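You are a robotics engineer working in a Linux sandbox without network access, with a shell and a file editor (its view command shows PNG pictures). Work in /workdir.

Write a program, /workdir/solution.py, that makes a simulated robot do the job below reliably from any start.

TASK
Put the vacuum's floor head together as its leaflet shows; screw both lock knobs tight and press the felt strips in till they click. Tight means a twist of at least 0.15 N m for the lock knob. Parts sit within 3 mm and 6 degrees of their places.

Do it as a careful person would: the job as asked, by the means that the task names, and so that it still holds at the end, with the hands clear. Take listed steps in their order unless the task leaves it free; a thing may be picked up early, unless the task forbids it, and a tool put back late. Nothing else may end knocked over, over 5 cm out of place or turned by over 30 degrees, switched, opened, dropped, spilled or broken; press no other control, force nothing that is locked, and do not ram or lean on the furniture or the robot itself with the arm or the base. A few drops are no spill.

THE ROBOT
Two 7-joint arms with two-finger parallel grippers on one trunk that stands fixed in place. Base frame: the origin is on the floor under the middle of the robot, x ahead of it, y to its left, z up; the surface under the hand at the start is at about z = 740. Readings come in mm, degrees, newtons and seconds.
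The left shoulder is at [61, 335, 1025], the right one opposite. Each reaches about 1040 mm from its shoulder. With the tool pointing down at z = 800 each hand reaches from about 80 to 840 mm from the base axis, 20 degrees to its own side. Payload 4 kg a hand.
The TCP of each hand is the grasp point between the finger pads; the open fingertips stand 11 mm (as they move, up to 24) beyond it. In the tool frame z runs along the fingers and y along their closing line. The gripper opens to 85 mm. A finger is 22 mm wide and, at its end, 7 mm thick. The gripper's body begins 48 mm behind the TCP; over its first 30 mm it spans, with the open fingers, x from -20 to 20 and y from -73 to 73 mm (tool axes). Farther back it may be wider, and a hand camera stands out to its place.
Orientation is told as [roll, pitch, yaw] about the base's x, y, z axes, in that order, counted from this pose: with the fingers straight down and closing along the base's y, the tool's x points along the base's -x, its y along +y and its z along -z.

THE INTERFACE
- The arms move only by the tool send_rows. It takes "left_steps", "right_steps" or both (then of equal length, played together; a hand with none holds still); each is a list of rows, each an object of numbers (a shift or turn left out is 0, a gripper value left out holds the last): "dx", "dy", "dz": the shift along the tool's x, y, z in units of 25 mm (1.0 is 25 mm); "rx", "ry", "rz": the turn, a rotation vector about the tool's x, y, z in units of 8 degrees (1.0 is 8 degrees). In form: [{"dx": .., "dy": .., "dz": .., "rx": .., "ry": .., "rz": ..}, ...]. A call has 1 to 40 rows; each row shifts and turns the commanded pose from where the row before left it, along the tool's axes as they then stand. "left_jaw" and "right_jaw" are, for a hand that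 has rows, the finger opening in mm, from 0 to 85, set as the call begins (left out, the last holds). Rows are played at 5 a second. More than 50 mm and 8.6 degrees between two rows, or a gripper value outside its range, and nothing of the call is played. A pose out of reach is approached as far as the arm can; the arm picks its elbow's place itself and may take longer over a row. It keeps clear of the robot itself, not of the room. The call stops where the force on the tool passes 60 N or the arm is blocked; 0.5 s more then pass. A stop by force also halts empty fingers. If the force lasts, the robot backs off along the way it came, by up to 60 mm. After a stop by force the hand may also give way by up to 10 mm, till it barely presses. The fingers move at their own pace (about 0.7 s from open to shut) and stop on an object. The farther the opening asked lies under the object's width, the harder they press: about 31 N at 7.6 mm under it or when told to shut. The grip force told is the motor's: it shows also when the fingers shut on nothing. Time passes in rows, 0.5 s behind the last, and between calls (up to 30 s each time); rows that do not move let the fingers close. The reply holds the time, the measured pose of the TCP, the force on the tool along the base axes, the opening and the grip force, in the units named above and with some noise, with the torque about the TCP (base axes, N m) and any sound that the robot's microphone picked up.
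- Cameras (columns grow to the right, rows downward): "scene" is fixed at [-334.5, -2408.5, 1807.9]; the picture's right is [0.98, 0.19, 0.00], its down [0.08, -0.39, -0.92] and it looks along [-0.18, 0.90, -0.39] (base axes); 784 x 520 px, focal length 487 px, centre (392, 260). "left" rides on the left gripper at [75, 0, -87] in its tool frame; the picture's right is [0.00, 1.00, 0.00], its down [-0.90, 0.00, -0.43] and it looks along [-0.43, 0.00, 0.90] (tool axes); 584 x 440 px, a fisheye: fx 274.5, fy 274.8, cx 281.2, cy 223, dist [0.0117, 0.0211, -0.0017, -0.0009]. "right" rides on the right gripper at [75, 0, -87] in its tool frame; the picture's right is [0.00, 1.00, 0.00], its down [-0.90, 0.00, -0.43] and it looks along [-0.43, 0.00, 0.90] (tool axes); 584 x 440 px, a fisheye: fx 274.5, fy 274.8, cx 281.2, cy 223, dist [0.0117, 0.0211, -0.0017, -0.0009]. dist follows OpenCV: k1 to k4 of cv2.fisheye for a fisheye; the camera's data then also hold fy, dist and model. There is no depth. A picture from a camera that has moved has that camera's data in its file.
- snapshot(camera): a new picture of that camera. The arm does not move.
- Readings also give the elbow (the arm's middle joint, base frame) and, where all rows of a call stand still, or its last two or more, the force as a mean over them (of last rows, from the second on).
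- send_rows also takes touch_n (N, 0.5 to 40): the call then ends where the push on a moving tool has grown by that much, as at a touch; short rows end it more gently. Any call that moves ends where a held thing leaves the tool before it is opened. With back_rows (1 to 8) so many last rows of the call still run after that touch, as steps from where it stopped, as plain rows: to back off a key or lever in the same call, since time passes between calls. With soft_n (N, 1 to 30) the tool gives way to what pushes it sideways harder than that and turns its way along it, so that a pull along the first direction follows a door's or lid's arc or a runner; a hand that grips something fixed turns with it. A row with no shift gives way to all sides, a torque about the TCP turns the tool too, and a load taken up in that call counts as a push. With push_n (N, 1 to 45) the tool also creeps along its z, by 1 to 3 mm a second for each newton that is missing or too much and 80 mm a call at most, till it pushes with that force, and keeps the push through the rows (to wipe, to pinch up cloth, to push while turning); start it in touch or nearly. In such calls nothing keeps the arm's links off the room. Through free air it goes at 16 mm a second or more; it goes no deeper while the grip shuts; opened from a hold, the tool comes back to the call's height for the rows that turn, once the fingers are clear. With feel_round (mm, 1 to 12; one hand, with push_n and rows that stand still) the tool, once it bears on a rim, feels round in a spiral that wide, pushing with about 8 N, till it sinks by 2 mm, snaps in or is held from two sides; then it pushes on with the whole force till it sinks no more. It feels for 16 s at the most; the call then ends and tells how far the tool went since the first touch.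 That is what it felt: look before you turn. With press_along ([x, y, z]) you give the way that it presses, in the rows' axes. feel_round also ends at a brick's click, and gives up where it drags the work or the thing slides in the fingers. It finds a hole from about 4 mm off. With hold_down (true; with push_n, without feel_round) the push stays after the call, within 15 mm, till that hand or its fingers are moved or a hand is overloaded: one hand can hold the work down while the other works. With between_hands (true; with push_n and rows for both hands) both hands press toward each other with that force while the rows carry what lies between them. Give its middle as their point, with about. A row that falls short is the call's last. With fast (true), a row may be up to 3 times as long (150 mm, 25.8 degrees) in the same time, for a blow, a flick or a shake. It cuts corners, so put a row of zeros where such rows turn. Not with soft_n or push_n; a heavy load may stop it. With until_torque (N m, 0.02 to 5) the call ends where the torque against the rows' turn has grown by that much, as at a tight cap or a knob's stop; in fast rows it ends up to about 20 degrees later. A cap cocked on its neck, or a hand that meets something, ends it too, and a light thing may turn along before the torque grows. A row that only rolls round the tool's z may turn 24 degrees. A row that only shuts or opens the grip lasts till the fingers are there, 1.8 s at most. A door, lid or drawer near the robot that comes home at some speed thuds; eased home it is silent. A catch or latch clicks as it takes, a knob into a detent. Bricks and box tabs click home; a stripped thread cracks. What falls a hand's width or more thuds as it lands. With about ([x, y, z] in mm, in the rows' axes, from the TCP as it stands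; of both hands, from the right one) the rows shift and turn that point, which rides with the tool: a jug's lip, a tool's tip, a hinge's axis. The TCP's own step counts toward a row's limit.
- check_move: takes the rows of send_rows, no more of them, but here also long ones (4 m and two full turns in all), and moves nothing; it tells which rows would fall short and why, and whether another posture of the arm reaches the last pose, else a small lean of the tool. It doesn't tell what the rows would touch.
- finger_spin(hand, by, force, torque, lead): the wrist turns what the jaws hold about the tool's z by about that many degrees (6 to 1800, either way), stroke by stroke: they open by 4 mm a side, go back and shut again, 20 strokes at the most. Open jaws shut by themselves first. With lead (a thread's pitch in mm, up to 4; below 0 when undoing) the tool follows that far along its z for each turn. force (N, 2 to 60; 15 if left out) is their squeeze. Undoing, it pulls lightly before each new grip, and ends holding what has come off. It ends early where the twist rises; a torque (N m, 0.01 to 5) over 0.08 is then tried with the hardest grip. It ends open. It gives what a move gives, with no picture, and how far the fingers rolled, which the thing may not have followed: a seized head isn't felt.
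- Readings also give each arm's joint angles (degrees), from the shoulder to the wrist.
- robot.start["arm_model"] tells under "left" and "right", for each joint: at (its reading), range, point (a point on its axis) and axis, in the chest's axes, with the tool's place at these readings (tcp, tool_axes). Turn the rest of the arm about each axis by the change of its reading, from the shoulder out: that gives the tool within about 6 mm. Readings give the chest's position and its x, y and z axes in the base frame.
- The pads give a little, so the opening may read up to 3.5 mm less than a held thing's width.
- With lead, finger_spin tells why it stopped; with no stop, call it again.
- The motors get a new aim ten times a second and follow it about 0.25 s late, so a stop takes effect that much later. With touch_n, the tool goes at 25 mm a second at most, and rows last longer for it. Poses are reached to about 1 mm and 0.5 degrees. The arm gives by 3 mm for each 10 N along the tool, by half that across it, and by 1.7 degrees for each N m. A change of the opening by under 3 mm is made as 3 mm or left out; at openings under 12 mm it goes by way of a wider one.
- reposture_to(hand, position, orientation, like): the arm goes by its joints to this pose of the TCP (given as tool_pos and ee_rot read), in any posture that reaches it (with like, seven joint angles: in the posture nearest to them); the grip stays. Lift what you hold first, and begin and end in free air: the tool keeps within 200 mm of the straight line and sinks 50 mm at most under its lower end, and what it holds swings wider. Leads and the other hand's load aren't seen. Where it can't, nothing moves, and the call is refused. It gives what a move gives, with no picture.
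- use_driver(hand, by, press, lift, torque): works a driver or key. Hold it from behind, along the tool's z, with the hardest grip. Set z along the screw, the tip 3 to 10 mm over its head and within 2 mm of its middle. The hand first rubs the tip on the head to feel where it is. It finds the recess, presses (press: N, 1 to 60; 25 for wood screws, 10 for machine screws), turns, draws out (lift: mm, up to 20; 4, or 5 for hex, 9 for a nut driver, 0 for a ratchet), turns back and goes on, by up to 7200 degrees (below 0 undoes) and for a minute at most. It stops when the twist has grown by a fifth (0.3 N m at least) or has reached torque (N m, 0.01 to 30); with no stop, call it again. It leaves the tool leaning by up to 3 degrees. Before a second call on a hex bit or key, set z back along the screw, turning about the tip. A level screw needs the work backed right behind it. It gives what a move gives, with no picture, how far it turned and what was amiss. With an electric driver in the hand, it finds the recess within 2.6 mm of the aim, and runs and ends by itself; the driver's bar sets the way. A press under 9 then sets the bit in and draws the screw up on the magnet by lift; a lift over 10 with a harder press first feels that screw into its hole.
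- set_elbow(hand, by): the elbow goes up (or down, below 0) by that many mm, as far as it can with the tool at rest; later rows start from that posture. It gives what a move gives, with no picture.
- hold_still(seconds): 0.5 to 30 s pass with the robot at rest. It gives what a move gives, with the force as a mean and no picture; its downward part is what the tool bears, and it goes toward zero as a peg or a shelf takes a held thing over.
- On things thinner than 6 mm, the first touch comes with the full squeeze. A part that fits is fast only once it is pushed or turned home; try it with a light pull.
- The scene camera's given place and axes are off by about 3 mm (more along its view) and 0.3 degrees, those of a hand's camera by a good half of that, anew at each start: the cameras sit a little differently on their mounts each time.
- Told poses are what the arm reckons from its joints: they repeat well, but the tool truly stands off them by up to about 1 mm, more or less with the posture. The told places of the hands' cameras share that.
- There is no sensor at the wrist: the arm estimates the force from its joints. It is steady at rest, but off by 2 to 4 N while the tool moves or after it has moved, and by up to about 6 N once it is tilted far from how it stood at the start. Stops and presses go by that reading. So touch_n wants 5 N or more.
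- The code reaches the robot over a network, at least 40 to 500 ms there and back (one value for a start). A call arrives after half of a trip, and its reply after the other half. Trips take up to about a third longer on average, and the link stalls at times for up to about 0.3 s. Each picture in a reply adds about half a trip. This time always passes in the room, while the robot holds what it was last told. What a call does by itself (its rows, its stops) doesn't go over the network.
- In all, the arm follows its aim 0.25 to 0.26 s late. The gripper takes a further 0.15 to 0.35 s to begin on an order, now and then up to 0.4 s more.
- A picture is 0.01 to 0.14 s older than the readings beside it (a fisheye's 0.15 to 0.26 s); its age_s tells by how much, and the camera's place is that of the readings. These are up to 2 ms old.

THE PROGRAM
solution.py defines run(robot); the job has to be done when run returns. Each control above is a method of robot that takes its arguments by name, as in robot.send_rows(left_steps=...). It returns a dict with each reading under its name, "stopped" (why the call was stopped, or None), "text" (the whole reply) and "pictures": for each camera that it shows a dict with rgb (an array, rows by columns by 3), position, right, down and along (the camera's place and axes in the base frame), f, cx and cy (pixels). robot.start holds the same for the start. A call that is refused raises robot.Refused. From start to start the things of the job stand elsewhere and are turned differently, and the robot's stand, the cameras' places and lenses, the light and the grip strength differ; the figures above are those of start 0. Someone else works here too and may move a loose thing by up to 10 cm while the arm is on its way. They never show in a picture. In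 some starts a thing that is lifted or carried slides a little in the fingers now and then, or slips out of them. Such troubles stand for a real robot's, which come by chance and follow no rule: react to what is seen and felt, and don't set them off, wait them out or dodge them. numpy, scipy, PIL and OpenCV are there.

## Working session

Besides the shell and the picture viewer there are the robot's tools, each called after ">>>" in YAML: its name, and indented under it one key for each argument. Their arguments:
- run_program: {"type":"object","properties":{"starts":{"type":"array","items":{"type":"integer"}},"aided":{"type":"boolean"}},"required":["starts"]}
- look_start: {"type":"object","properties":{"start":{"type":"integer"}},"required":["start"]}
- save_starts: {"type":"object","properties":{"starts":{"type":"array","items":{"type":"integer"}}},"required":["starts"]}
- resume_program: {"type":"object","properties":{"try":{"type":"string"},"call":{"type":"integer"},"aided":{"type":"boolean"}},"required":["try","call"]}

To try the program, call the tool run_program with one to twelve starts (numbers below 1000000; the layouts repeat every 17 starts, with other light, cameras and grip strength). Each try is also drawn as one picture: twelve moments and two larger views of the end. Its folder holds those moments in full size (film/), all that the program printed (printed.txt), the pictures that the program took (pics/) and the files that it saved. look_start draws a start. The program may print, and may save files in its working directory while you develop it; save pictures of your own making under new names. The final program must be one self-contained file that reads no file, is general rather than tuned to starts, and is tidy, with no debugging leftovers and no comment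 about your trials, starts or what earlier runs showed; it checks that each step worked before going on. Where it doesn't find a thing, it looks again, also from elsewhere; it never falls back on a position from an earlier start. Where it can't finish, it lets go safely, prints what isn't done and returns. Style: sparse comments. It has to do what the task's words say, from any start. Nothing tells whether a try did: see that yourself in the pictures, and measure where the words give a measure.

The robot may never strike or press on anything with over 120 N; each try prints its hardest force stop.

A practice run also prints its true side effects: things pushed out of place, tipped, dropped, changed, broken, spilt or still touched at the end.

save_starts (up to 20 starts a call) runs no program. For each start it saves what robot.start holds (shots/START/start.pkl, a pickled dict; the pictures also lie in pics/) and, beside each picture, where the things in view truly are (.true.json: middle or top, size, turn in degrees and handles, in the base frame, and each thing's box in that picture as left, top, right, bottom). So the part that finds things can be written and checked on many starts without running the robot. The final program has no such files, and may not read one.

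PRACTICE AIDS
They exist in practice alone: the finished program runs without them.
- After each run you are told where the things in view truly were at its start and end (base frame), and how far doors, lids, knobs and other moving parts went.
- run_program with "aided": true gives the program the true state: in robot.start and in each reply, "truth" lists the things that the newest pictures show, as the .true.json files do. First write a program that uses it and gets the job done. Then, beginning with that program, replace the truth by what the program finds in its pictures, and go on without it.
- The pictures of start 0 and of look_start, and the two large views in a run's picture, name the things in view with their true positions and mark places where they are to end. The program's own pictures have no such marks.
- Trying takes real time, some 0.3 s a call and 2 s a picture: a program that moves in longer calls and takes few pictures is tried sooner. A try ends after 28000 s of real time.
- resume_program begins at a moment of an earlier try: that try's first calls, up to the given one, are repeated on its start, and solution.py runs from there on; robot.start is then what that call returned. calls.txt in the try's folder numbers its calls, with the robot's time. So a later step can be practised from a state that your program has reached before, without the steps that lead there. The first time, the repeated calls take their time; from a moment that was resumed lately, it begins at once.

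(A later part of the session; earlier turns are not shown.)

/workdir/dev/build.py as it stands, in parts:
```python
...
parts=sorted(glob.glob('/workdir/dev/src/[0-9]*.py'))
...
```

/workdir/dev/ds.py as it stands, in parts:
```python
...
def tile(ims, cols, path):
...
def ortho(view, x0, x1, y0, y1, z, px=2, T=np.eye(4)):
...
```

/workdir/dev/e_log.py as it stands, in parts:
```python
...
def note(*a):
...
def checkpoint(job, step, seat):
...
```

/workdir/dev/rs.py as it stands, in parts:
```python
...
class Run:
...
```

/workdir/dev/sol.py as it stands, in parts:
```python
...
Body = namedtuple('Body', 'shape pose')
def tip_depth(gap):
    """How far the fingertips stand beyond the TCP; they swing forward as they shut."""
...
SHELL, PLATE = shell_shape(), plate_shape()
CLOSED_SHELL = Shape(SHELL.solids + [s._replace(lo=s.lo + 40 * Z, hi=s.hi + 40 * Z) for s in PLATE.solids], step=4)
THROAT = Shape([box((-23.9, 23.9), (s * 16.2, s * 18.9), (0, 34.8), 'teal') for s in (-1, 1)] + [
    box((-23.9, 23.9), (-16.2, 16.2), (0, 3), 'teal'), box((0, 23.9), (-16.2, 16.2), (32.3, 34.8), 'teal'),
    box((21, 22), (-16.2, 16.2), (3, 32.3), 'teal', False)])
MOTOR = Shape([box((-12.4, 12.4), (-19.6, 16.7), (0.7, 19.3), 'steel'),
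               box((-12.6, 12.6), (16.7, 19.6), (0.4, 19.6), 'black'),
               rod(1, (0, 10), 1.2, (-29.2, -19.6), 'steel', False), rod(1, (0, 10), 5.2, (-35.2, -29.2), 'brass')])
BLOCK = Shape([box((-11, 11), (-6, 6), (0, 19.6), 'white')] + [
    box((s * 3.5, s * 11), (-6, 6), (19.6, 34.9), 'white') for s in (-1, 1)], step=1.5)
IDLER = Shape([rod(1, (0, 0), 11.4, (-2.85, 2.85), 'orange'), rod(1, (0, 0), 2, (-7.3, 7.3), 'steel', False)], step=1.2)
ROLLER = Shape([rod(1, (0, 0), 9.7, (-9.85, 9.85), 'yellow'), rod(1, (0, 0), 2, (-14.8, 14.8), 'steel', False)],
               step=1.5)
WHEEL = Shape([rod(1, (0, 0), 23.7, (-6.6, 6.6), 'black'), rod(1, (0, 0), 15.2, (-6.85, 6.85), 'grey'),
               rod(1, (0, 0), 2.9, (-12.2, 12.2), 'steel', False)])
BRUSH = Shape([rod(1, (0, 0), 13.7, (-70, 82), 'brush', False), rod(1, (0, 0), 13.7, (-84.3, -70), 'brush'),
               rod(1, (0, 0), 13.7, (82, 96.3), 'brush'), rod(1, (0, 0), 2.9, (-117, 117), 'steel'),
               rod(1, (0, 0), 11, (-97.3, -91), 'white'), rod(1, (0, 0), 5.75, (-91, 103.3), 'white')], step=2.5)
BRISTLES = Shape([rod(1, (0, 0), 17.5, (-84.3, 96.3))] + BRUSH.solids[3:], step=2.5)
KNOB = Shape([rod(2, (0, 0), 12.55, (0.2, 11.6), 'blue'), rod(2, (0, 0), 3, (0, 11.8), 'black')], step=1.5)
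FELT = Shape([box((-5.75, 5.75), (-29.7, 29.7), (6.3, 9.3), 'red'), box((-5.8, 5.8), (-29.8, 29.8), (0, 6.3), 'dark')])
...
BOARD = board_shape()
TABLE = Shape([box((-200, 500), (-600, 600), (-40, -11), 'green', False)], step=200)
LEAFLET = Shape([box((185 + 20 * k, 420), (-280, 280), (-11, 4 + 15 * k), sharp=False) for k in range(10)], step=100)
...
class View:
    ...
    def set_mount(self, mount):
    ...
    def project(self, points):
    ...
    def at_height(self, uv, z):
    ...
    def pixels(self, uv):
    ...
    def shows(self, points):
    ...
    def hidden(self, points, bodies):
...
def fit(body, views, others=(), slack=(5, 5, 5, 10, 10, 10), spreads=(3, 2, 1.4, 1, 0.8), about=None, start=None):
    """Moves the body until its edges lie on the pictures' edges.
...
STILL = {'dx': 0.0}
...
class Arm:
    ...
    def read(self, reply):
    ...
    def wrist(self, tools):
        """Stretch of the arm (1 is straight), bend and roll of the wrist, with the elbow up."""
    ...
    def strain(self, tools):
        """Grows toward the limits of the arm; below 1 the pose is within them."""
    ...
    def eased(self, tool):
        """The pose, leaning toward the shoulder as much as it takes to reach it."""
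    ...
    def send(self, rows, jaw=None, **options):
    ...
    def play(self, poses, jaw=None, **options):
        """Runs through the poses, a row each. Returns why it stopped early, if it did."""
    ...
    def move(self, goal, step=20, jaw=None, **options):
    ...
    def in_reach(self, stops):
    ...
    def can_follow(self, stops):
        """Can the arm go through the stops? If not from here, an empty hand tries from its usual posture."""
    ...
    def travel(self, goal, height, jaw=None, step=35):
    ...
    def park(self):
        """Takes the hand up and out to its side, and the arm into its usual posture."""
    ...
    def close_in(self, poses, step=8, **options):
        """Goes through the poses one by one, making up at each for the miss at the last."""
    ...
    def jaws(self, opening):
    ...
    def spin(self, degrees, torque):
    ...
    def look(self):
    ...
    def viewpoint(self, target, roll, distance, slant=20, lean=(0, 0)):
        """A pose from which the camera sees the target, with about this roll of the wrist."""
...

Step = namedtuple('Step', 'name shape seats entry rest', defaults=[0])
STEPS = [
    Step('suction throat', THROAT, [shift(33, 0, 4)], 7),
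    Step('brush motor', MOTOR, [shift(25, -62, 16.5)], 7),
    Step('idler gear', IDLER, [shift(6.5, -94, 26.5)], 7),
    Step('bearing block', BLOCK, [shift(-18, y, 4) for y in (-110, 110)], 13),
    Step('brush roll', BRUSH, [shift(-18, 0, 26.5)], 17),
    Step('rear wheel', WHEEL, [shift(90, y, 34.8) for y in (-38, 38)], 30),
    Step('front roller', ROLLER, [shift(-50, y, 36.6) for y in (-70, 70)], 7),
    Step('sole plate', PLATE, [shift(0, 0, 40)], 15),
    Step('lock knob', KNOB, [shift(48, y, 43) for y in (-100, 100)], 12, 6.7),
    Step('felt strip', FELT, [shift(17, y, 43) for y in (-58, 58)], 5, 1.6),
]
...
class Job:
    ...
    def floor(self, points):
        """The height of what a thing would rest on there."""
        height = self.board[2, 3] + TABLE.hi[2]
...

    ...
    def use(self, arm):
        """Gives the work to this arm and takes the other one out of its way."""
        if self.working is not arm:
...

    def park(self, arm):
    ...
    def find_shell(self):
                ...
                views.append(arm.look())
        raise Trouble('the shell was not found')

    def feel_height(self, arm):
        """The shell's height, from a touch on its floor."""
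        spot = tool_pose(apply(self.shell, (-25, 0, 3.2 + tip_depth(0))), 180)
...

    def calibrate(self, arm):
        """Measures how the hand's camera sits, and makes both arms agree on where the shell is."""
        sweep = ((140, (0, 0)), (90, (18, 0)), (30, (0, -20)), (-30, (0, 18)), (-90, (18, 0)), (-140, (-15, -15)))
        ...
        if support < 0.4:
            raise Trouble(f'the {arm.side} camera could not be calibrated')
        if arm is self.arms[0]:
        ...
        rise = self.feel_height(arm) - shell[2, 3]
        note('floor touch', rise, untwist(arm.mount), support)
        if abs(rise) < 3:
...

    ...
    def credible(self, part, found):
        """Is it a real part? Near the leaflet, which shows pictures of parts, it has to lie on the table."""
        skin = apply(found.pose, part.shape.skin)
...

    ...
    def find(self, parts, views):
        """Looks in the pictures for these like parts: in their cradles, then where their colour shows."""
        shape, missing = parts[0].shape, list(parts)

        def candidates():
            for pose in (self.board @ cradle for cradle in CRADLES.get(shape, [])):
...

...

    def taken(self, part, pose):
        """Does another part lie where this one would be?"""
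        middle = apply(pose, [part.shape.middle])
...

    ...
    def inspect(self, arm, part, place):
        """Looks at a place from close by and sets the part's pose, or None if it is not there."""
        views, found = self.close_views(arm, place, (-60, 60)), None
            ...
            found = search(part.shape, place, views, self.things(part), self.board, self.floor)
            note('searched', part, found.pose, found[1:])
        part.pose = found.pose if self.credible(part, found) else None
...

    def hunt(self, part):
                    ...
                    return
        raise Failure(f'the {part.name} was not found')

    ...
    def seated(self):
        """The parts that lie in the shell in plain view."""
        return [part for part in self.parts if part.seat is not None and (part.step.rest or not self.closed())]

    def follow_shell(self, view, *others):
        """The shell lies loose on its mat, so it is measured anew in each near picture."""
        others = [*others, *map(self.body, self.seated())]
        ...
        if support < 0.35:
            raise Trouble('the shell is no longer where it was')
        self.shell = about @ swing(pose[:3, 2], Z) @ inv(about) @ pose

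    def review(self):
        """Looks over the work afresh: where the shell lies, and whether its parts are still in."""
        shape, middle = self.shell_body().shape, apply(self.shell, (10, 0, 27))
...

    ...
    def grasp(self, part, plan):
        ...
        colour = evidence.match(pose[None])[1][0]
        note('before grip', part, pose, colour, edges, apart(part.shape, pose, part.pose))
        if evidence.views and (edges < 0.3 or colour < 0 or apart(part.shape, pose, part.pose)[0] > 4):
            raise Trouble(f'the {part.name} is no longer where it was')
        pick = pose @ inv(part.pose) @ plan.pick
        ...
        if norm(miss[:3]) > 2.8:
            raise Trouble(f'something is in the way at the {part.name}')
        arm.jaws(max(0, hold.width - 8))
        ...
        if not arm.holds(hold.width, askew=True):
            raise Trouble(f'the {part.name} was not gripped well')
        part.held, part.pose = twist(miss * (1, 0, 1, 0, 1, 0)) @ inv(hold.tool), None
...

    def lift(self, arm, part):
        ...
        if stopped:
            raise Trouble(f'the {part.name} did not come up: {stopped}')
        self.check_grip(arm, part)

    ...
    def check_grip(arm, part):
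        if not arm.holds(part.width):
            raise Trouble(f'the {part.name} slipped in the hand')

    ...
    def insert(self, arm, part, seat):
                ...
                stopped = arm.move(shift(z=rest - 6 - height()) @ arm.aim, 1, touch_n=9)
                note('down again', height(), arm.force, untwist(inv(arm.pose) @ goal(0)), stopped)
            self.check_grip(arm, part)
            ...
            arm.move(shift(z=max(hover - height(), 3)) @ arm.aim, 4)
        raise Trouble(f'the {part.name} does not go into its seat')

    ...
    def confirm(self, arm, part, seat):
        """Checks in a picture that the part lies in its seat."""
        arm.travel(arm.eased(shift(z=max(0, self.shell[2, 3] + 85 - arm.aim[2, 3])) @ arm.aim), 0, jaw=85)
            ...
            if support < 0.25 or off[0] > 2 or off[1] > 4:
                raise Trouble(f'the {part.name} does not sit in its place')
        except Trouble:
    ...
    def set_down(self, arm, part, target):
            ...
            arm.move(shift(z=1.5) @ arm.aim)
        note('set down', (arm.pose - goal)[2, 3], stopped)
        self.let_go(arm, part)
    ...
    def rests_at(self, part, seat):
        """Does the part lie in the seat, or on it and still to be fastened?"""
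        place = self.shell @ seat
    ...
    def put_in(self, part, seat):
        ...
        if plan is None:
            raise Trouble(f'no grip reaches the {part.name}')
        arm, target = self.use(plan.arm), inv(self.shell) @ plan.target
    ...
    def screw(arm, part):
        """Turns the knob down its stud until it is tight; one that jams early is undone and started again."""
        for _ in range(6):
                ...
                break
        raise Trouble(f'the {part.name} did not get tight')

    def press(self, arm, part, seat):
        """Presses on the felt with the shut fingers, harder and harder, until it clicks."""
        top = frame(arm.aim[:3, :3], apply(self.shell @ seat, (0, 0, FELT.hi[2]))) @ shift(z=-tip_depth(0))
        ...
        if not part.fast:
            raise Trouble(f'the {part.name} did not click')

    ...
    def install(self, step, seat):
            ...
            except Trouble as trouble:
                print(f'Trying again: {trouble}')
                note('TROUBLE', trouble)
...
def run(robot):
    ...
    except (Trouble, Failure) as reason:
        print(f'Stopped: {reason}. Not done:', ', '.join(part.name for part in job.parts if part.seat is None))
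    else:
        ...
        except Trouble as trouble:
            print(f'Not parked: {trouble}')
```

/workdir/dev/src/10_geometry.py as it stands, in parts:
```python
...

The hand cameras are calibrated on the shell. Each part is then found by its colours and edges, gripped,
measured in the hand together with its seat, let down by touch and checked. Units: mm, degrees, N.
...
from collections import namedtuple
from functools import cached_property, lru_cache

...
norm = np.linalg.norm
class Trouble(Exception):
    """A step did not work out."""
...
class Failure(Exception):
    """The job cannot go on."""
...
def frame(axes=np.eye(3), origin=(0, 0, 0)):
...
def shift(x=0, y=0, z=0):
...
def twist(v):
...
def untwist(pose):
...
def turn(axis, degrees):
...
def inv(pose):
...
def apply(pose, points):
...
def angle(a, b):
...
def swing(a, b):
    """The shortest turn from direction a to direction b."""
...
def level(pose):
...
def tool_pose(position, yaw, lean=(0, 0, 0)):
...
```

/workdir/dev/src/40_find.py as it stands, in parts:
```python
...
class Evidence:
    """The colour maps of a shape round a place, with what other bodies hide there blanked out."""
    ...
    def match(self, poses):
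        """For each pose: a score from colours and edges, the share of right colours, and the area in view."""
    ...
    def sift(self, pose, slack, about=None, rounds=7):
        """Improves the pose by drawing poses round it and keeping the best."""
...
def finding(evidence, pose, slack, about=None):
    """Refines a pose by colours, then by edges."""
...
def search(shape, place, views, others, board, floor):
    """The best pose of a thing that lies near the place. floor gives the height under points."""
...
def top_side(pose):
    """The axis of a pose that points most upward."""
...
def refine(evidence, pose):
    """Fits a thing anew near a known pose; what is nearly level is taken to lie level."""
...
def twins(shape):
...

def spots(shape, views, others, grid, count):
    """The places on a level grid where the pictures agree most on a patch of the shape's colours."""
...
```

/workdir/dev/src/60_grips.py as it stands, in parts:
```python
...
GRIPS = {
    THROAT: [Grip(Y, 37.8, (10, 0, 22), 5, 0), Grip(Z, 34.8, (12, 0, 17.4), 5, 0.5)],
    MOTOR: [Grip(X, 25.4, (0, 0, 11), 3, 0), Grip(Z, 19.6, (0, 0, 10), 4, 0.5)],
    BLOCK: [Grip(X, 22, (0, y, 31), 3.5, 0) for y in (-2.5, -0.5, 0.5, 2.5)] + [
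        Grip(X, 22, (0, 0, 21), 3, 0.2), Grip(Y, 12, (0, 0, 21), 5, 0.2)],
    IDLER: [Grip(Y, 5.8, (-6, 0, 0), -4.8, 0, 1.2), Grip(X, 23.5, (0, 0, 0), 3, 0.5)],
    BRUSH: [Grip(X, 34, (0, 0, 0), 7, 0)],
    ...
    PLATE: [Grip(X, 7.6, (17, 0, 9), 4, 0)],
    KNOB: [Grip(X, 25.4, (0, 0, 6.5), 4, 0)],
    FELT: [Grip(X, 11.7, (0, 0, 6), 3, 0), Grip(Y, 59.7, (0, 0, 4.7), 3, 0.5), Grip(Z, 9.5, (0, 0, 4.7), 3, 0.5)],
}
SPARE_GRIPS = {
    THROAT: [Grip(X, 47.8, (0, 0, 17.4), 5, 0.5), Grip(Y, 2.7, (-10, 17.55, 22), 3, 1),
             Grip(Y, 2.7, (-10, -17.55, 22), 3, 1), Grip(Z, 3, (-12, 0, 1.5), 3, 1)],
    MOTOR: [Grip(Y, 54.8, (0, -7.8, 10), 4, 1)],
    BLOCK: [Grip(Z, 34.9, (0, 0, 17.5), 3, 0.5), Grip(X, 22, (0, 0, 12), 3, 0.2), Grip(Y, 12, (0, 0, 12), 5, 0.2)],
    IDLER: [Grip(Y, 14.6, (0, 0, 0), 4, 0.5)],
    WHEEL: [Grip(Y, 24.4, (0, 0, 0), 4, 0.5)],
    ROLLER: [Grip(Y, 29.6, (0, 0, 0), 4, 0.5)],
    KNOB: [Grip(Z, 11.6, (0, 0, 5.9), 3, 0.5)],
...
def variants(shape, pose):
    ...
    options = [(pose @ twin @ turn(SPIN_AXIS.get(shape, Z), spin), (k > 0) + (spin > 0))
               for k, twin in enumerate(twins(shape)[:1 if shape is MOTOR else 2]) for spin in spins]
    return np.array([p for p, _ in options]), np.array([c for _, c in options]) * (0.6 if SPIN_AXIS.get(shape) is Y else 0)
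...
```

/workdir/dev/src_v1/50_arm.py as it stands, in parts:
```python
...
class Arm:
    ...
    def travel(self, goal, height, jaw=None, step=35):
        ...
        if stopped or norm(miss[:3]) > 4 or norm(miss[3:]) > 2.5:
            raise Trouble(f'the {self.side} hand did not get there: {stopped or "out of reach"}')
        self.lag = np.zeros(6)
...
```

```bash
cd /workdir/dev; python3 - <<'E'
def sub(path, old, new, count=1):
    s=open(path).read(); assert old in s, (path, old); open(path,'w').write(s.replace(old,new,count))
g='src/60_grips.py'
sub(g,"enumerate(twins(shape)[:1 if shape is MOTOR else 2])","enumerate(twins(shape))")
sub(g,"Grip(Z, 34.8, (12, 0, 17.4), 5, 0.5)],","Grip(Z, 34.8, (12, 0, 17.4), 5, 0.5),\n             Grip(X, 47.8, (0, 0, 17.4), 5, 2)],")
sub(g,"Grip(Z, 19.6, (0, 0, 10), 4, 0.5)],","Grip(Z, 19.6, (0, 0, 10), 4, 0.5), Grip(Y, 54.8, (0, -7.8, 10), 4, 2)],")
sub(g,"Grip(Y, 12, (0, 0, 21), 5, 0.2)],\n    IDLER","Grip(Y, 12, (0, 0, 21), 5, 0.2), Grip(Z, 34.9, (0, 0, 17.5), 3, 1)],\n    IDLER")
sub(g,"KNOB: [Grip(X, 25.4, (0, 0, 6.5), 4, 0)],","KNOB: [Grip(X, 25.4, (0, 0, 6.5), 4, 0), Grip(Z, 11.6, (0, 0, 5.9), 3, 1)],")
s=open(g).read(); a,b=s.index('SPARE_GRIPS = {'),s.index('LEANS =')
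s=s[:a]+'''SPARE_GRIPS = {
    THROAT: [Grip(Y, 2.7, (-10, y, 22), 3, 1) for y in (-17.55, 17.55)] + [Grip(Z, 3, (-12, 0, 1.5), 3, 1)],
    BLOCK: [Grip(X, 22, (0, 0, 12), 3, 0.2), Grip(Y, 12, (0, 0, 12), 5, 0.2)],
    IDLER: [Grip(Y, 14.6, (0, 0, 0), 4, 0.5)],
    WHEEL: [Grip(Y, 24.4, (0, 0, 0), 4, 0.5)],
    ROLLER: [Grip(Y, 29.6, (0, 0, 0), 4, 0.5)],
}
'''+s[b:]; open(g,'w').write(s)
f='src/40_find.py'
s=open(f).read(); s=s[:s.index('def spots(')]+'''def spots(shape, views, others, grids, count):
    """The places on level grids, one over another, where the pictures agree most on a patch of the shape's colours."""
    points, total, seen = grids.reshape(-1, 3), 0, 0.7
    for view in views:
        open_ = view.shows(points) & (norm(points - view.eye, axis=1) < 430)
        open_[open_] = ~view.hidden(points[open_], others)
        odds = view.odds('bright' if shape in (MOTOR, BLOCK) else shape.solids[0].colour)
        total = total + open_ * (odds[view.pixels(view.project(points))] + 1) / 2
        seen = seen + open_
    cell = norm((grids[0, 0, 1] - grids[0, 0, 0])[:2])
    patches = np.array([cv2.GaussianBlur(share, (0, 0), 5 / cell) - cv2.GaussianBlur(share, (0, 0), shape.radius / cell)
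                        for share in np.float32(total / seen).reshape(grids.shape[:3])])
    patch, layer = patches.max(0), patches.argmax(0)
    peaks = np.argwhere((patch == cv2.dilate(patch, np.ones((7, 7)))) & (patch > 0.06))
    return [grids[layer[i, j], i, j] for i, j in sorted(peaks, key=lambda p: -patch[tuple(p)])[:count]]


'''; open(f,'w').write(s)
E
cat > src/70_job.py <<'E'
# The job

Step = namedtuple('Step', 'name shape seats entry rest', defaults=[0])
STEPS = [
    Step('suction throat', THROAT, [shift(33, 0, 4)], 7),
    Step('brush motor', MOTOR, [shift(25, -62.3, 16.5)], 7),
    Step('idler gear', IDLER, [shift(6.5, -94, 26.5)], 7),
    Step('bearing block', BLOCK, [shift(-18, y, 4) for y in (-110, 110)], 13),
    Step('brush roll', BRUSH, [shift(-18, 0, 26.5)], 17),
    Step('rear wheel', WHEEL, [shift(90, y, 34.8) for y in (-38, 38)], 30),
    Step('front roller', ROLLER, [shift(-50, y, 36.6) for y in (-70, 70)], 7),
    Step('sole plate', PLATE, [shift(0, 0, 40)], 15),
    Step('lock knob', KNOB, [shift(48, y, 43) for y in (-100, 100)], 12, 6.7),
    Step('felt strip', FELT, [shift(17, y, 43) for y in (-58, 58)], 5, 1.6),
]
CRADLES = {IDLER: [shift(-117, -330, 18)], BRUSH: [shift(118, -278, 22)], PLATE: [shift(25, 278, 12.4)],
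           WHEEL: [shift(-37, y, 25) for y in (-195, -260)], ROLLER: [shift(-117, y, 18) for y in (-195, -260)]}
CLEAR_HEIGHT = 72
SKEWS = (0, 10, -10, 20, -20)
MOST_GOES = 24
KNOB_TURNS = 1500, 3300


class Part:
    def __init__(self, step):
        self.step, self.shape, self.name = step, step.shape, step.name
        self.pose = self.seat = self.last_seen = self.taken_from = None
        self.held = self.width = self.gripped = self.first_seen = None
        self.fast, self.turned, self.goes, self.shunned = False, 0, 0, []


def convincing(found):
    return found.edges > 0.6 and found.colour > 0.4


def lies_level(shape, pose):
    return angle(upright(shape, pose)[:3, 2], Z) < (15 if shape is BRUSH else 4)


def put_at(shape, places, turning=np.eye(4)):
    """The shape, turned like this, standing on each of the places."""
    pose = frame(turning[:3, :3]) @ shift(*-shape.middle)
    return places @ shift(z=-apply(pose, shape.surface)[:, 2].min()) @ pose


def next_aside(shape, stops):
    """Where to try next: beside the try that got deepest. A wheel that stops high up is off along its axle."""
    if not stops:
        return 0, 0
    deepest = min(stops.values())
    best = next(aside for aside, height in stops.items() if height < deepest + 3.5)
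    weights = (1, 1) if SPIN_AXIS.get(shape) is not Y else (2.5, 1) if deepest > 10 and not shape.large else (1, 2.5)
    return min((aside for aside in itertools.product(range(-4, 5), repeat=2) if aside not in stops),
               key=lambda aside: norm(np.subtract(aside, best) * weights) + 0.1 * norm(aside))


class Job:
    def __init__(self, robot):
        self.arms = [Arm(robot, 'left'), Arm(robot, 'right')]
        self.parts = [Part(step) for step in STEPS for _ in step.seats]
        self.shell = self.board = self.working = None

    # What is where

    def body(self, part):
        return Body(part.shape, part.pose if part.seat is None else self.shell @ part.seat)

    def things(self, *but):
        bodies = [self.body(part) for part in self.parts if part.pose is not None and part not in but]
        return [Body(SHELL, self.shell)] + [Body(BRISTLES if shape is BRUSH else shape, pose) for shape, pose in bodies]

    def obstacles(self, *but):
        return self.things(*but) + [Body(shape, self.board) for shape in (BOARD, TABLE, LEAFLET)]

    def closed(self):
        return any(part.shape is PLATE and part.seat is not None for part in self.parts)

    def shell_body(self):
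        return Body(CLOSED_SHELL if self.closed() else SHELL, shift(z=(self.board - self.shell)[2, 3]) @ self.shell)

    def seated(self):
        """The parts that lie in the shell in plain view."""
        return [part for part in self.parts if part.seat is not None and (part.step.rest or not self.closed())]

    def floor(self, points):
        """The height of what a thing would rest on there."""
        height = self.board[2, 3] + TABLE.hi[2]
        slabs = [(self.board, solid.lo, solid.hi) for solid in BOARD.solids[:2]]
        slabs.append((self.shell, (-64, -125), (64, 125, 43 if self.closed() else 4)))
        for pose, lo, hi in slabs:
            local = apply(inv(pose), points)[..., :2]
            height = np.where(((local > lo[:2]) & (local < hi[:2])).all(-1), pose[2, 3] + hi[2], height)
        return height

    def settled(self, shape, pose):
        """What lies in its cradle or flat on the board is at just that height."""
        surface = apply(pose, shape.surface)
        rise = self.floor(surface.mean(0)) - surface[:, 2].min()
        for cradle in CRADLES.get(shape, []):
            if norm((self.board @ cradle - pose)[:2, 3]) < (25 if shape is PLATE else 5):
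                rise = (self.board @ cradle - pose)[2, 3]
        return shift(z=rise) @ pose if abs(rise) < 2 and abs(pose[2, :3]).max() > 0.999 else pose

    def taken(self, part, pose):
        """Does another part lie where this one would be?"""
        middle = apply(pose, [part.shape.middle])
        return any(shape.distance(apply(inv(other), middle))[0] < (0 if shape.large else 3) or (
            shape is part.shape and apart(shape, other, pose)[0] < 10) for shape, other in self.things(part)[1:])

    def rests_at(self, part, seat):
        """Does the part lie in the seat, or on it and still to be fastened?"""
        place = self.shell @ seat
        off = untwist(inv(place) @ nearest_twin(part.shape, part.pose, place))
        return norm(off[:2]) < 2.5 and -2 < off[2] < 2 + part.step.rest * (not part.fast) and norm(off[3:]) < 4

    # Looking

    def use(self, arm):
        """Gives the work to this arm and takes the other one out of its way."""
        if self.working is not arm:
            self.arms[arm is self.arms[0]].park()
            self.working = arm
        return arm

    @property
    def height(self):
        return self.board[2, 3] + CLEAR_HEIGHT + 30

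    def views(self, arm, wishes):
        """Pictures from those of the viewpoints that the arm reaches."""
        views = []
        for wish in wishes:
            goal = self.use(arm).viewpoint(*wish)
            with suppress(OutOfReach):
                arm.travel(shift(z=max(0, self.height - 15 - goal[2, 3])) @ goal, self.height, jaw=85)
                views.append(arm.look())
        return views

    def close_views(self, arm, place, rolls, distance=170, slant=22):
        rolls = sorted(rolls, key=lambda roll: abs(roll - arm.wrist(arm.pose)[2]))
        return self.views(arm, [(place, roll, distance, slant) for roll in rolls])

    def sweep(self, arm, extra_roll=0):
        stops = ((-90, 60, -135), (-90, 300, -135), (110, 300, -135), (110, 300, 0), (-90, 300, 0), (-90, 60, 0))
        return self.views(arm, [(apply(self.board, (x, arm.out * y, 0)), arm.out * (roll + extra_roll), 280, 8)
                                for x, y, roll in stops])

    def nearest_arm(self, place):
        return min(self.arms, key=lambda arm: abs(norm((place - arm.shoulder)[:2]) - 480) - 60 * (arm is self.working)
                   + max(0, -arm.out * place[1] - 150))

    def evidence(self, part, pose, views):
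        return Evidence(part.shape, apply(pose, part.shape.middle), views, self.things(part), self.board)

    def find_shell(self):
        views = [arm.first_view for arm in self.arms]
        grids = np.dstack([*np.mgrid[250:900:8, -450:450:8], np.full((82, 113), 780)])[None]
        for arm, x in itertools.product(self.arms, (400, 600, 0)):
            for place in spots(SHELL, views, [], grids, 2):
                evidence = Evidence(SHELL, place, views, [], reach=80)
                poses = np.array([shift(*place[:2], 751) @ turn(Z, yaw) for yaw in range(0, 360, 10)])
                pose = evidence.sift(poses[evidence.match(poses)[0].argmax()], (25, 25, 1, 0.1, 0.1, 8), rounds=10)
                both = [finding(evidence, evidence.sift(pose @ turn(Z, flip), (12, 12, 1, 0.1, 0.1, 4)),
                                (4, 4, 2, 0.1, 0.1, 2)) for flip in (0, 180)]
                found = max(both, key=lambda found: found.score)
                if found.colour > 0.6:
                    self.shell = self.board = level(found.pose)
                    return
            if x:
                with suppress(OutOfReach):
                    self.use(arm).travel(arm.viewpoint(np.array([x, arm.out * 120, 750]), -arm.out * 90, 380, 10), 1000)
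                    views.append(arm.look())
        raise Trouble('the shell was not found')

    def feel_height(self, arm):
        """The shell's height, from a touch on its floor."""
        spot = tool_pose(apply(self.shell, (-25, 0, 3.2 + tip_depth(0))), 180)
        arm.travel(shift(z=10) @ spot, self.height, jaw=0)
        arm.move(shift(z=-8) @ spot, 1, touch_n=6)
        height = self.shell[2, 3] + (arm.pose - spot)[2, 3]
        arm.move(shift(z=60) @ spot)
        return height

    def calibrate(self, arm):
        """Measures how the hand's camera sits, and makes both arms agree on where the shell is."""
        sweep = ((140, (0, 0)), (90, (18, 0)), (30, (0, -20)), (-30, (0, 18)), (-90, (18, 0)), (-140, (-15, -15)))
        views = self.views(arm, [(apply(self.shell, (10, 0, 27)), arm.out * roll, 215, 15, lean) for roll, lean in sweep])
        shell, arm.mount, support = max((calibrate(views, self.shell @ shift(*nudge)) for nudge in (
            (0, 0, 0), (2, 2, 0), (-2, -2, 0))), key=lambda result: result[2])
        if support < 0.4:
            raise Trouble(f'the {arm.side} camera could not be calibrated')
        if arm is self.arms[0]:
            self.shell = level(shell)
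        rise = self.feel_height(arm) - shell[2, 3]
        note('floor touch', rise, untwist(arm.mount), support)
        if abs(rise) < 3:
            shell, arm.mount, support = calibrate(views, shift(z=rise) @ shell, 0.1)
        if arm is self.arms[0]:
            self.shell = self.board = level(shell)
        arm.offset = (self.shell - shell)[:3, 3]
        arm.aim, arm.pose = shift(*arm.offset) @ arm.aim, shift(*arm.offset) @ arm.pose
        for view in views:
            view.told = shift(*arm.offset) @ view.told
            view.set_mount(arm.mount)
        note('calibrated', arm.side, untwist(arm.mount), arm.offset, support, len(views), self.shell)
        return views

    def by_leaflet(self, place):
        x, y, _ = apply(inv(self.board), place)
        return x > LEAFLET.lo[0] and abs(y) < LEAFLET.hi[1]

    def credible(self, part, found):
        """Is it a real part? Near the leaflet, which shows pictures of parts, it has to lie on the table."""
        skin = apply(found.pose, part.shape.skin)
        if self.by_leaflet(skin.mean(0)) and (found.edges < 0.62 or (skin[:, 2] - self.floor(skin)).min() > 3):
            return False
        return (found.edges > 0.48 and found.colour > 0 and found.edges + 0.5 * found.colour > 0.72
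                and not self.taken(part, found.pose))

    def likely_places(self, part, views, count, heights=(6,)):
        grid = apply(self.board, np.dstack([*np.mgrid[-200:260:4, -540:540:4], np.zeros((115, 270))]))
        grid[..., 2] = self.floor(grid)
        places = spots(part.shape, views, self.things(), np.array([grid + height * Z for height in heights]), 20)
        places = [place for place in places if not self.taken(part, shift(*place - part.shape.middle))]
        return sorted(places, key=self.by_leaflet)[:count]

    def find(self, parts, views):
        """Looks in the pictures for these like parts: in their cradles, then where their colour shows."""
        shape, missing = parts[0].shape, list(parts)

        def candidates():
            for pose in (self.board @ cradle for cradle in CRADLES.get(shape, [])):
                yield refine(self.evidence(parts[0], pose, best_views(pose[:3, 3], views, 3)), pose)
            for place in self.likely_places(missing[0], views, len(missing) + 3):
                near = best_views(place, views, 3)
                if near and not self.taken(missing[0], shift(*place - shape.middle)):
                    yield search(shape, place, near, self.things(), self.board, self.floor)

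        doubtful = []
        for found in candidates():
            note('candidate', parts[0], found.pose, found[1:])
            if convincing(found) and self.credible(missing[0], found):
                missing.pop(0).pose = found.pose
                if not missing:
                    return
            else:
                doubtful.append(found)
        for found in sorted(doubtful, key=lambda found: -found.edges):
            if missing and self.credible(missing[0], found):
                missing.pop(0).pose = found.pose

    def survey(self):
        self.find_shell()
        views = []
        for arm in self.arms:
            views += self.calibrate(arm) + self.sweep(arm)
        for step in sorted(STEPS, key=lambda step: (step.shape not in CRADLES, step.shape in (MOTOR, BLOCK))):
            self.find([part for part in self.parts if part.step is step], views)

    def inspect(self, arm, part, place):
        """Looks at a place from close by and sets the part's pose, or None if it is not there."""
        distance = max(170, 1.7 * part.shape.radius)
        views, found = self.close_views(arm, place, (-60, 60), distance), None
        if part.pose is not None and len(views) == 2:
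            found = refine(self.evidence(part, part.pose, views), part.pose)
            note('refined', part, found.pose, found[1:])
        if found is None or not convincing(found) or not lies_level(part.shape, found.pose):
            views += self.close_views(arm, place, (150, 0, -150)[:3 - len(views)], distance)
            found = search(part.shape, place, views, self.things(part), self.board, self.floor)
            note('searched', part, found.pose, found[1:])
        part.pose = None
        if self.credible(part, found):
            part.pose, part.last_seen = self.settled(part.shape, found.pose), apply(found.pose, part.shape.middle)

    def hunt(self, part):
        """Looks for a part whose place is not known: round where it was last, then everywhere."""
        def places():
            if part.last_seen is not None and part.shape.large:
                yield part.last_seen
            elif part.last_seen is not None:
                views = self.close_views(self.nearest_arm(part.last_seen), part.last_seen, (-120, 0, 120), 250, 14)
                yield from self.likely_places(part, views, 3, (6, 22, 40))
            views = [view for arm in self.arms for view in self.sweep(arm, 130 * (part.goes % 2))]
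            yield from self.likely_places(part, views, 4, (6, 22, 40))

        for place in places():
            note('hunt at', part, shift(*place - part.shape.middle))
            self.inspect(self.nearest_arm(place), part, place)
            if part.pose is not None:
                return
        part.goes += 4
        raise Trouble(f'the {part.name} was not found')

    def follow_shell(self, view, *others):
        """The shell lies loose on its mat, so it is measured anew in each near picture."""
        others = [*others, *map(self.body, self.seated())]
        about = frame(origin=view.at_height(view.centre, self.shell[2, 3] + 30))
        pose, support = fit(self.shell_body(), [view], others, (3, 3, 0.3, 0.12, 0.12, 1.5),
                            (5, 4, 3, 2, 1.4, 1, 0.8, 0.8), about)
        note('shell', untwist(inv(self.shell) @ pose), support, pose)
        if support < 0.35:
            raise Trouble('the shell is no longer where it was')
        self.shell = about @ swing(pose[:3, 2], Z) @ inv(about) @ pose

    def looks_seated(self, part, views):
        evidence = self.evidence(part, self.shell @ part.seat, views)
        pose, support = fit(self.body(part), views, evidence.others, (2, 2, 0.4, 1, 1, 2), (2, 2, 1.4, 1, 0.8))
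        off, area = apart(part.shape, pose, self.shell @ part.seat), evidence.match(pose[None])[2][0]
        note('  still in', part, support, off, area)
        return area < 300 or (support > 0.4 and off[0] < 2.5 and off[1] < 4)

    def review(self):
        """Looks over the work afresh: where the shell lies, and whether its parts are still in."""
        (shape, known), middle = self.shell_body(), apply(self.shell, (10, 0, 27))
        views = self.close_views(self.nearest_arm(middle), middle, (-70, 70), 230, 12)
        evidence = Evidence(shape, middle, views, [], reach=110)
        poses = np.array([shift(x, y) @ known @ turn(Z, yaw) for x, y, yaw in itertools.product(
            range(-100, 101, 25), range(-100, 101, 25), range(-40, 41, 20))])
        moved = evidence.sift(poses[evidence.match(poses)[0].argmax()], (15, 15, 0.1, 0.1, 0.1, 10), rounds=10)
        others = [self.body(part) for part in self.parts
                  if part in self.seated() or (part.seat is None and part.pose is not None)]
        pose, support = max((fit(Body(shape, pose), views, others, (4, 4, 0.3, 0.1, 0.1, 2), (5, 4, 3, 2, 1.4, 1, 0.8))
                             for pose in (known, moved)), key=lambda result: result[1])
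        note('review', untwist(inv(self.shell) @ moved), untwist(inv(self.shell) @ pose), support, pose)
        if support < 0.4:
            return
        self.shell = level(pose)
        for part in self.seated():
            place = apply(self.shell @ part.seat, part.shape.middle)
            if not self.looks_seated(part, views) and not self.looks_seated(part, self.close_views(
                    self.working, place, (-60, 60), max(170, 1.7 * part.shape.radius), 14)):
                part.pose, part.seat = self.shell @ part.seat, None

    # Planning

    def resting_places(self, part, seat, near):
        """Frames on free parts of the board, and what each costs on the way on to the seat."""
        places = apply(self.board, [(x, y, -2) for x in range(-125, 150, 20) for y in range(-370, 380, 20)])
        clutter = np.vstack([apply(pose, shape.surface) for shape, pose in self.obstacles(part)])
        clutter = clutter[clutter[:, 2] > self.board[2, 3] - 1]
        room = cKDTree(clutter[:, :2]).query(places[:, :2])[0] - part.shape.radius
        room[self.floor(places) > self.board[2, 3] - 1] = 0
        room[abs(apply(inv(self.board), places) - (25, 278, 0))[:, :2].__lt__((0, 0)).all(1)] = 0
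        tools = np.array([tool_pose(p + 30 * Z, 0) for p in [*places, (self.shell @ seat)[:3, 3]]])
        stretches = [arm.wrist(tools)[0] for arm in self.arms]
        reach = np.min([np.maximum(stretch[:-1], stretch[-1]) for stretch in stretches], axis=0)
        costs = 15 / room.clip(1, 40) + 20 * (reach - 0.92).clip(0) + norm(places - near, axis=1) / 600
        chosen = []
        for k in np.argsort(costs):
            if len(chosen) < 5 and room[k] > 8 and all(norm(places[k] - places[j]) > 70 for j in chosen):
                chosen.append(k)
        return (np.array([shift(*places[k]) @ turn(Z, yaw) for k in chosen for yaw in range(0, 360, 20)]),
                np.repeat(costs[chosen], 18))

    def upright_poses(self, part, places, costs):
        """Where the part may be set down the right way up."""
        if part.shape.large:
            return variants(part.shape, self.board @ CRADLES[part.shape][0] if part.taken_from is None else part.taken_from)
        if part.shape is FELT:
            # A strip may be let go leaning: it falls flat.
            return (np.concatenate([put_at(FELT, places, turn(Y, lean)) for lean in (0, 20, -20)]),
                    np.r_[costs, costs + 1.2, costs + 1.2])
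        return put_at(part.shape, places), costs

    def arm_costs(self):
        return {arm: 0.3 * (arm is not self.working) for arm in self.arms}

    def direct_plan(self, part, seat):
        covers = part.shape is PLATE and norm((part.pose - self.shell)[:2, 3]) < 170 and not self.rests_at(part, seat)
        if covers or not lies_level(part.shape, part.pose):
            return None
        return best_plan(self.arm_costs(), self.body(part), holds(part.shape), *variants(part.shape, self.shell @ seat),
                         self.obstacles(part), part.shunned, 4 if part.step.rest else 25)

    def staging_plan(self, part, seat):
        """A plan that stands the part up; else one that lays it so that this can be done next; else any that moves it."""
        shape, body, others = part.shape, self.body(part), self.obstacles(part)
        places, costs = (None, None) if shape.large else self.resting_places(part, seat, part.pose[:3, 3])
        uprights = self.upright_poses(part, places, costs)

        def plan(ways, *choices):
            return best_plan(self.arm_costs(), body, ways, *map(np.concatenate, zip(*choices)), others, part.shunned, 52, SKEWS)

        found = plan(holds(shape), uprights)
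        if found or shape.large:
            return found or plan(holds(shape, True), uprights)
        top = top_side(part.pose)
        halfway = [pose for side in ([X, -X] if top[2] < -0.5 else [top])
                   for pose in put_at(shape, places[:36:3], swing(side, Z))
                   if best_plan(self.arm_costs(), Body(shape, pose), holds(shape), *uprights, others, [], 48)]
        halfway = np.reshape(halfway, (-1, 4, 4)), np.full(len(halfway), costs[0] + 1.5)
        return (len(halfway[0]) and plan(holds(shape), halfway)) or plan(
            holds(shape, True), uprights, halfway, (put_at(shape, places, part.pose), costs + 3))

    def standoff(self, plan):
        """Where the hand stops for a last look before it takes a thing."""
        tips = apply(plan.pick, (0, 0, tip_depth(plan.opening)))[2]
        return plan.arm.eased(plan.pick @ shift(z=-max(25, (self.shell[2, 3] + 58 - tips) / -plan.pick[2, 2])))

    def plan(self, part, seat):
        """A plan that the arm can follow, and whether it leads to the seat."""
        for _ in range(6):
            direct = self.direct_plan(part, seat)
            plan = direct or self.staging_plan(part, seat)
            if not plan:
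                break
            arm, place = self.use(plan.arm), plan.target @ plan.hold.tool
            taking = [(self.standoff(plan), self.height), (plan.pick, 0)]
            if arm.can_follow(taking + [(place, self.height + 10)]):
                return plan, bool(direct)
            note('out of reach', part, arm.side, arm.in_reach(taking))
            part.shunned.append((arm, place if arm.in_reach(taking) else plan.pick, 6))
        raise Trouble(f'no grip reaches the {part.name}')

    # Taking and putting

    def grasp(self, part, plan):
        arm, hold = plan.arm, plan.hold
        arm.travel(self.standoff(plan), self.height, jaw=85)
        view = arm.look()
        evidence = self.evidence(part, part.pose, [view])
        pose, edges = fit(self.body(part), [view], evidence.others, (2, 2, 0.15, 0.5, 0.5, 2))
        _, (colour,), (area,) = evidence.match(pose[None])
        note('before grip', part, pose, colour, edges, area, apart(part.shape, pose, part.pose))
        if area < 150:
            pose = part.pose
        elif edges < 0.3 or colour < -0.2 or apart(part.shape, pose, part.pose)[0] > 4:
            raise Trouble(f'the {part.name} is no longer where it was')
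        pick = pose @ inv(part.pose) @ plan.pick
        part.pose = pose
        arm.jaws(plan.opening)
        stopped = arm.move(pick @ shift(z=-14), 5, touch_n=10) or arm.close_in(
            [pick @ shift(z=-d) for d in (9, 5, 2, 0)], touch_n=8)
        if hold.feel and not stopped:
            arm.move(arm.aim @ shift(z=hold.feel), 0.5, touch_n=5)
        miss = untwist(inv(arm.pose) @ pick)
        note('at grip', miss, stopped)
        if norm(miss[:2]) > 2.5 or miss[2] > 2.8:
            raise Trouble(f'something is in the way at the {part.name}')
        arm.jaws(max(0, hold.width - 8))
        miss = untwist(inv(arm.pose) @ pick)
        note('gripped', arm.gap, arm.squeeze, miss)
        if not arm.holds(hold.width, askew=True):
            raise Trouble(f'the {part.name} was not gripped well')
        part.held, part.pose = twist(miss * (1, 0, 1, 0, 1, 0)) @ inv(hold.tool), None
        part.width, arm.clicked = hold.width, False

    @staticmethod
    def seen_in_hand(shape, held, view, slack=(0.4, 0.5, 1.2, 0.5, 2, 0.7)):
        about = frame(view.tool[:3, :3], apply(view.tool @ held, shape.middle))
        pose, support = fit(Body(shape, view.tool @ held), [view], (), slack, about=about)
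        return inv(view.tool) @ pose, support

    def lift(self, arm, part):
        view = arm.look()
        part.gripped, support = self.seen_in_hand(part.shape, part.held, view, (2, 1, 0.05, 0.5, 0.7, 0.7))
        note('in hand', part, view.tool @ part.gripped, apply(part.gripped, part.shape.middle) - apply(part.held, part.shape.middle), support)
        part.held, part.first_seen = part.gripped, self.seen_in_hand(part.shape, part.gripped, view)[0]
        part.fast, part.turned = False, 0
        stopped = arm.move(shift(z=14) @ arm.aim, 4, touch_n=15)
        if stopped:
            raise Trouble(f'the {part.name} did not come up: {stopped}')
        self.check_grip(arm, part, askew=True)

    def follow_part(self, part, view):
        """Measures how far the part has slid in the fingers since it was gripped."""
        middle = shift(*apply(part.gripped, part.shape.middle))
        slides = [shift(z=z) for z in (0, -2.5, 2.5, 5, 7.5)]
        if part.shape.radius > 28:
            slides += [middle @ shift(z=z) @ turn(Y, by) @ inv(middle) for z in (0, 3.5) for by in (-5, 5)]
        fits = [self.seen_in_hand(part.shape, slide @ part.gripped, view) for slide in slides]
        seen, support = max(fits, key=lambda entry: entry[1] + 0.12 * (entry is fits[0]))
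        part.held = seen @ inv(part.first_seen) @ part.gripped
        note('in hand', part, view.tool @ part.held, untwist(inv(middle) @ part.held @ inv(part.gripped) @ middle), support, fits[0][1])
        if support < 0.3:
            raise Trouble(f'the {part.name} has shifted in the hand')

    @staticmethod
    def check_grip(arm, part, askew=False):
        if not arm.holds(part.width, askew):
            raise Trouble(f'the {part.name} slipped in the hand')

    def carry(self, arm, part, goal):
        hang = max((tool[2, 3] - apply(tool @ part.held, part.shape.surface)[:, 2].min()) for tool in (arm.aim, goal))
        arm.travel(goal, max(self.height, self.shell[2, 3] + CLEAR_HEIGHT + hang), step=25)
        self.check_grip(arm, part, askew=True)

    def insert(self, arm, part, seat):
        """Lets the held part down into its seat, trying a little to the side where it meets a rim."""
        entry, rest, stops = part.step.entry, part.step.rest, {}
        hover = max(entry + 14, 48 - apply(seat, part.shape.surface)[:, 2].min())

        def goal(rise, aside=(0, 0)):
            return self.shell @ shift(*aside, rise) @ seat @ inv(part.held)

        def height():
            return (arm.pose - goal(0))[2, 3]

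        self.check_grip(arm, part)
        self.carry(arm, part, goal(hover))
        for _ in range(11):
            view, aside = arm.look(), next_aside(part.shape, stops)
            self.follow_part(part, view)
            if part.shape is not PLATE:
                self.follow_shell(view, Body(part.shape, view.tool @ part.held))
            stopped = arm.close_in([goal(rise, aside) for rise in np.linspace(hover - 3, entry + 2, 4)], touch_n=8)
            stopped = stopped or arm.close_in(
                [goal(rise, aside) for rise in [*np.arange(entry - 6, rest + 8, -7), rest - 5]], 1, touch_n=7)
            note('down', aside, height(), (arm.pose - goal(0, aside))[:2, 3], stopped)
            if rest + 1.5 < height() < entry + 2:
                arm.move(shift(z=rest - 6 - height()) @ arm.aim, 1, touch_n=9)
                note('down again', height(), (arm.pose - goal(0, aside))[:2, 3])
            self.check_grip(arm, part)
            if height() < rest + 1.5:
                return
            stops[aside] = height()
            arm.move(shift(z=max(hover - height(), 3)) @ arm.aim, 4)
        raise Trouble(f'the {part.name} does not go into its seat')

    def set_down(self, arm, part, target):
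        goal = target @ inv(part.held)
        self.carry(arm, part, shift(z=20) @ goal)
        stopped = arm.close_in([shift(z=rise) @ goal for rise in (15, 11, 8)], 3, touch_n=8) or arm.move(
            shift(z=-12) @ goal @ twist(arm.lag), 1, touch_n=6)
        if stopped:
            arm.move(shift(z=1.5) @ arm.aim)
        note('set down', (arm.pose - goal)[2, 3], stopped)
        self.let_go(arm, part)

    @staticmethod
    def draw_back(arm):
        arm.jaws(arm.gap + 4)
        arm.play([arm.aim @ shift(z=-d) for d in (2, 4, 6, 10, 16, 23, 30)])

    def let_go(self, arm, part):
        part.last_seen = apply(arm.pose @ part.held, part.shape.middle)
        part.pose, part.held = upright(part.shape, arm.pose @ part.held), None
        self.draw_back(arm)

    def confirm(self, arm, part):
        """Checks in a picture that the part lies in its seat."""
        arm.travel(arm.eased(shift(z=max(0, self.shell[2, 3] + 85 - arm.aim[2, 3])) @ arm.aim), 0, jaw=85)
        view = arm.look()
        self.follow_shell(view)
        if not self.looks_seated(part, [view]):
            part.seat = None
            raise Trouble(f'the {part.name} does not sit in its place')

    @staticmethod
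    def screw(arm, part):
        """Turns the knob down its stud until it is tight; one that jams early is undone and started again."""
        for _ in range(8):
            rolled, stopped = arm.spin(1800, 0.22)
            part.turned += rolled
            note('spin', rolled, stopped, arm.pose[:3, 3])
            if 'torque' in stopped and part.turned > KNOB_TURNS[0]:
                arm.spin(20, 0.32)
                return
            if 'torque' in stopped:
                arm.spin(-part.turned - 180, 0.32)
                part.turned = 0
            elif stopped or part.turned > KNOB_TURNS[1]:
                break
        raise Trouble(f'the {part.name} did not get tight')

    def press(self, arm, part, seat):
        """Presses on the felt with the shut fingers, harder and harder, until it clicks."""
        top = frame(arm.aim[:3, :3], apply(self.shell @ seat, (0, 0, FELT.hi[2]))) @ shift(z=-tip_depth(0))

        def touch():
            arm.close_in([shift(z=rise) @ top for rise in (12, 8, 5)])
            arm.move(shift(z=-4) @ top @ twist(arm.lag), 1, touch_n=6)
            return (arm.pose - top)[2, 3]

        arm.jaws(0)
        before = touch()
        for force in (12, 20, 28, 36, 45):
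            if not arm.clicked:
                arm.send([STILL] * 4, push_n=force)
        arm.aim = arm.pose
        note('pressed', before, (arm.pose - top)[2, 3], arm.clicked)
        home = arm.clicked or (before < 3.5 and before - touch() > 0.9)
        arm.move(shift(z=25) @ top, 6)
        if not home:
            raise Trouble(f'the {part.name} did not click')

    def put_in(self, part, seat):
        """One go at a part; it ends with the part in its seat, or better placed for the next go."""
        if part.pose is not None:
            plan, part.last_seen = self.direct_plan(part, seat), apply(part.pose, part.shape.middle)
            self.inspect(plan.arm if plan else self.nearest_arm(part.last_seen), part, part.last_seen)
        if part.pose is None:
            self.hunt(part)
        there = self.rests_at(part, seat)
        if there and part.fast:
            part.seat = seat
            return
        plan, direct = self.plan(part, seat)
        arm, target = plan.arm, inv(self.shell) @ plan.target
        note('plan', part, direct, arm.side, plan.hold.width, plan.opening, plan.hold.cost, tilt(plan.pick), tilt(plan.target @ plan.hold.tool), angle(plan.target[:3, 2], Z), plan.target[:3, 3])
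        part.shunned.append((arm, plan.pick, 1))
        if direct and norm((part.pose - self.shell)[:2, 3]) > 170 and (part.taken_from is None or not part.shape.large):
            part.taken_from = part.pose
        if direct and part.shape is PLATE and not there:
            arm.travel(shift(z=65) @ plan.target @ plan.hold.tool, self.height, jaw=85)
            self.follow_shell(arm.look())
        self.grasp(part, plan)
        if not (there and direct and part.step.rest and part.turned < KNOB_TURNS[1]):
            self.lift(arm, part)
            if not direct:
                self.set_down(arm, part, plan.target)
                return
            self.insert(arm, part, target)
        if part.shape is KNOB:
            self.screw(arm, part)
        self.let_go(arm, part)
        if part.shape is FELT:
            self.press(arm, part, seat)
        part.seat, part.fast = seat, True
        self.confirm(arm, part)
        following, _ = self.next_go()
        if following is None or following.shape is PLATE:
            self.review()

    def put_aside(self, arm, part):
        """Sets the held part down where it came from, or on a free part of the board."""
        choices = [] if part.taken_from is None else [(variants(part.shape, part.taken_from)[0], 0)]
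        if part.shape.large:
            choices.append((self.upright_poses(part, None, None)[0], 0))
        else:
            places, costs = self.resting_places(part, part.step.seats[0], arm.pose[:3, 3])
            choices += [self.upright_poses(part, places, costs), (put_at(part.shape, places, arm.pose @ part.held), costs + 3)]
        targets = np.concatenate([poses for poses, _ in choices])
        tools, others = targets @ inv(part.held), self.obstacles(part)
        costs = np.concatenate([np.broadcast_to(costs, len(poses)) for poses, costs in choices])
        costs = costs + 3 * arm.strain(tools) ** 2 + tilt(tools) / 25
        for k in sorted(np.argsort(costs)[:30], key=lambda k: costs[k] + crowding(clearance(tools[k], part.width + 4, others))):
            if arm.in_reach([(tools[k], self.height + 10)]):
                return self.set_down(arm, part, targets[k])
        arm.move(shift(z=self.board[2, 3] - arm.aim[2, 3]) @ arm.aim, 3, touch_n=6)
        return self.let_go(arm, part)

    def free_hand(self):
        """After trouble: sets down what the hand still holds, and draws the hand back."""
        arm, part = self.working, next((part for part in self.parts if part.held is not None), None)
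        if part is None:
            self.draw_back(arm)
        elif arm.holds(part.width, askew=True) and not part.turned:
            self.put_aside(arm, part)
        else:
            dropped = arm.gap < part.width - 3.5
            self.let_go(arm, part)
            if dropped:
                part.pose, part.last_seen[2] = None, self.floor(part.last_seen) + 10

    def next_go(self):
        """A part for the first empty seat, and that seat."""
        for step in STEPS:
            for seat in step.seats:
                if not any(part.seat is seat for part in self.parts):
                    loose = [part for part in self.parts if part.step is step and part.seat is None]
                    return min(loose, key=lambda part: (-part.goes, np.inf if part.pose is None else part.pose[1, 3])), seat
        return None, None

    def assemble(self):
        (part, seat), upset = self.next_go(), False
        while part or upset:
            checkpoint(self, part, seat, upset)
            try:
                if upset:
                    self.free_hand()
                    if part and part.pose is None:
                        self.hunt(part)
                    self.review()
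                else:
                    self.put_in(part, seat)
                upset = False
            except Trouble as trouble:
                print(f'Trying again: {trouble}')
                note('TROUBLE', trouble)
                upset = part is not None
            if part:
                part.goes += 1
                if part.goes > MOST_GOES and part.seat is None:
                    raise Failure(f'the {part.name} could not be put in')
            part, seat = self.next_go()

    def finish(self):
        """Leaves the hands empty and clear of the work."""
        if any(part.held is not None for part in self.parts) or (self.working and self.working.squeeze > 5):
            with suppress(Trouble):
                self.free_hand()
        for arm in self.arms:
            try:
                arm.park()
            except Trouble as trouble:
                print(f'Not parked: {trouble}')


def run(robot):
    job = Job(robot)
    try:
        job.survey()
        job.assemble()
    except (Trouble, Failure) as reason:
        print(f'Stopped: {reason}. Not done:', ', '.join(part.name for part in job.parts if part.seat is None))
    job.finish()
E
python3 - <<'E'
def sub(path, old, new, count=1):
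    s=open(path).read(); assert old in s, (path, old); open(path,'w').write(s.replace(old,new,count))
sub('/workdir/dev/src/10_geometry.py','from functools','from contextlib import suppress\nfrom functools')
sub('/workdir/dev/src/70_job.py',"        room[abs(apply(inv(self.board), places) - (25, 278, 0))[:, :2].__lt__((0, 0)).all(1)] = 0\n","")
E
python3 build.py; cat > /tmp/v.py <<'E'
import sys; sys.path.insert(0,'/workdir/dev')
from rs import *
r=Run('014_start56'); ims=[]
for c in [c for c in r.shots if c>525]:
    v=r.view(c); p=apply(v.shot['board'],(25,278,0))
    if norm(v.at_height(v.centre,750)-p)<150 and v.eye[2]>900 and len(ims)<4: 
        im,_=ortho(v,-160,175,120,420,6,2,v.shot['board']); ims.append(im); print(c)
tile(ims,2,'/tmp/a.png')
E
python3 /tmp/v.py
```

```text
556
562
713
716
```

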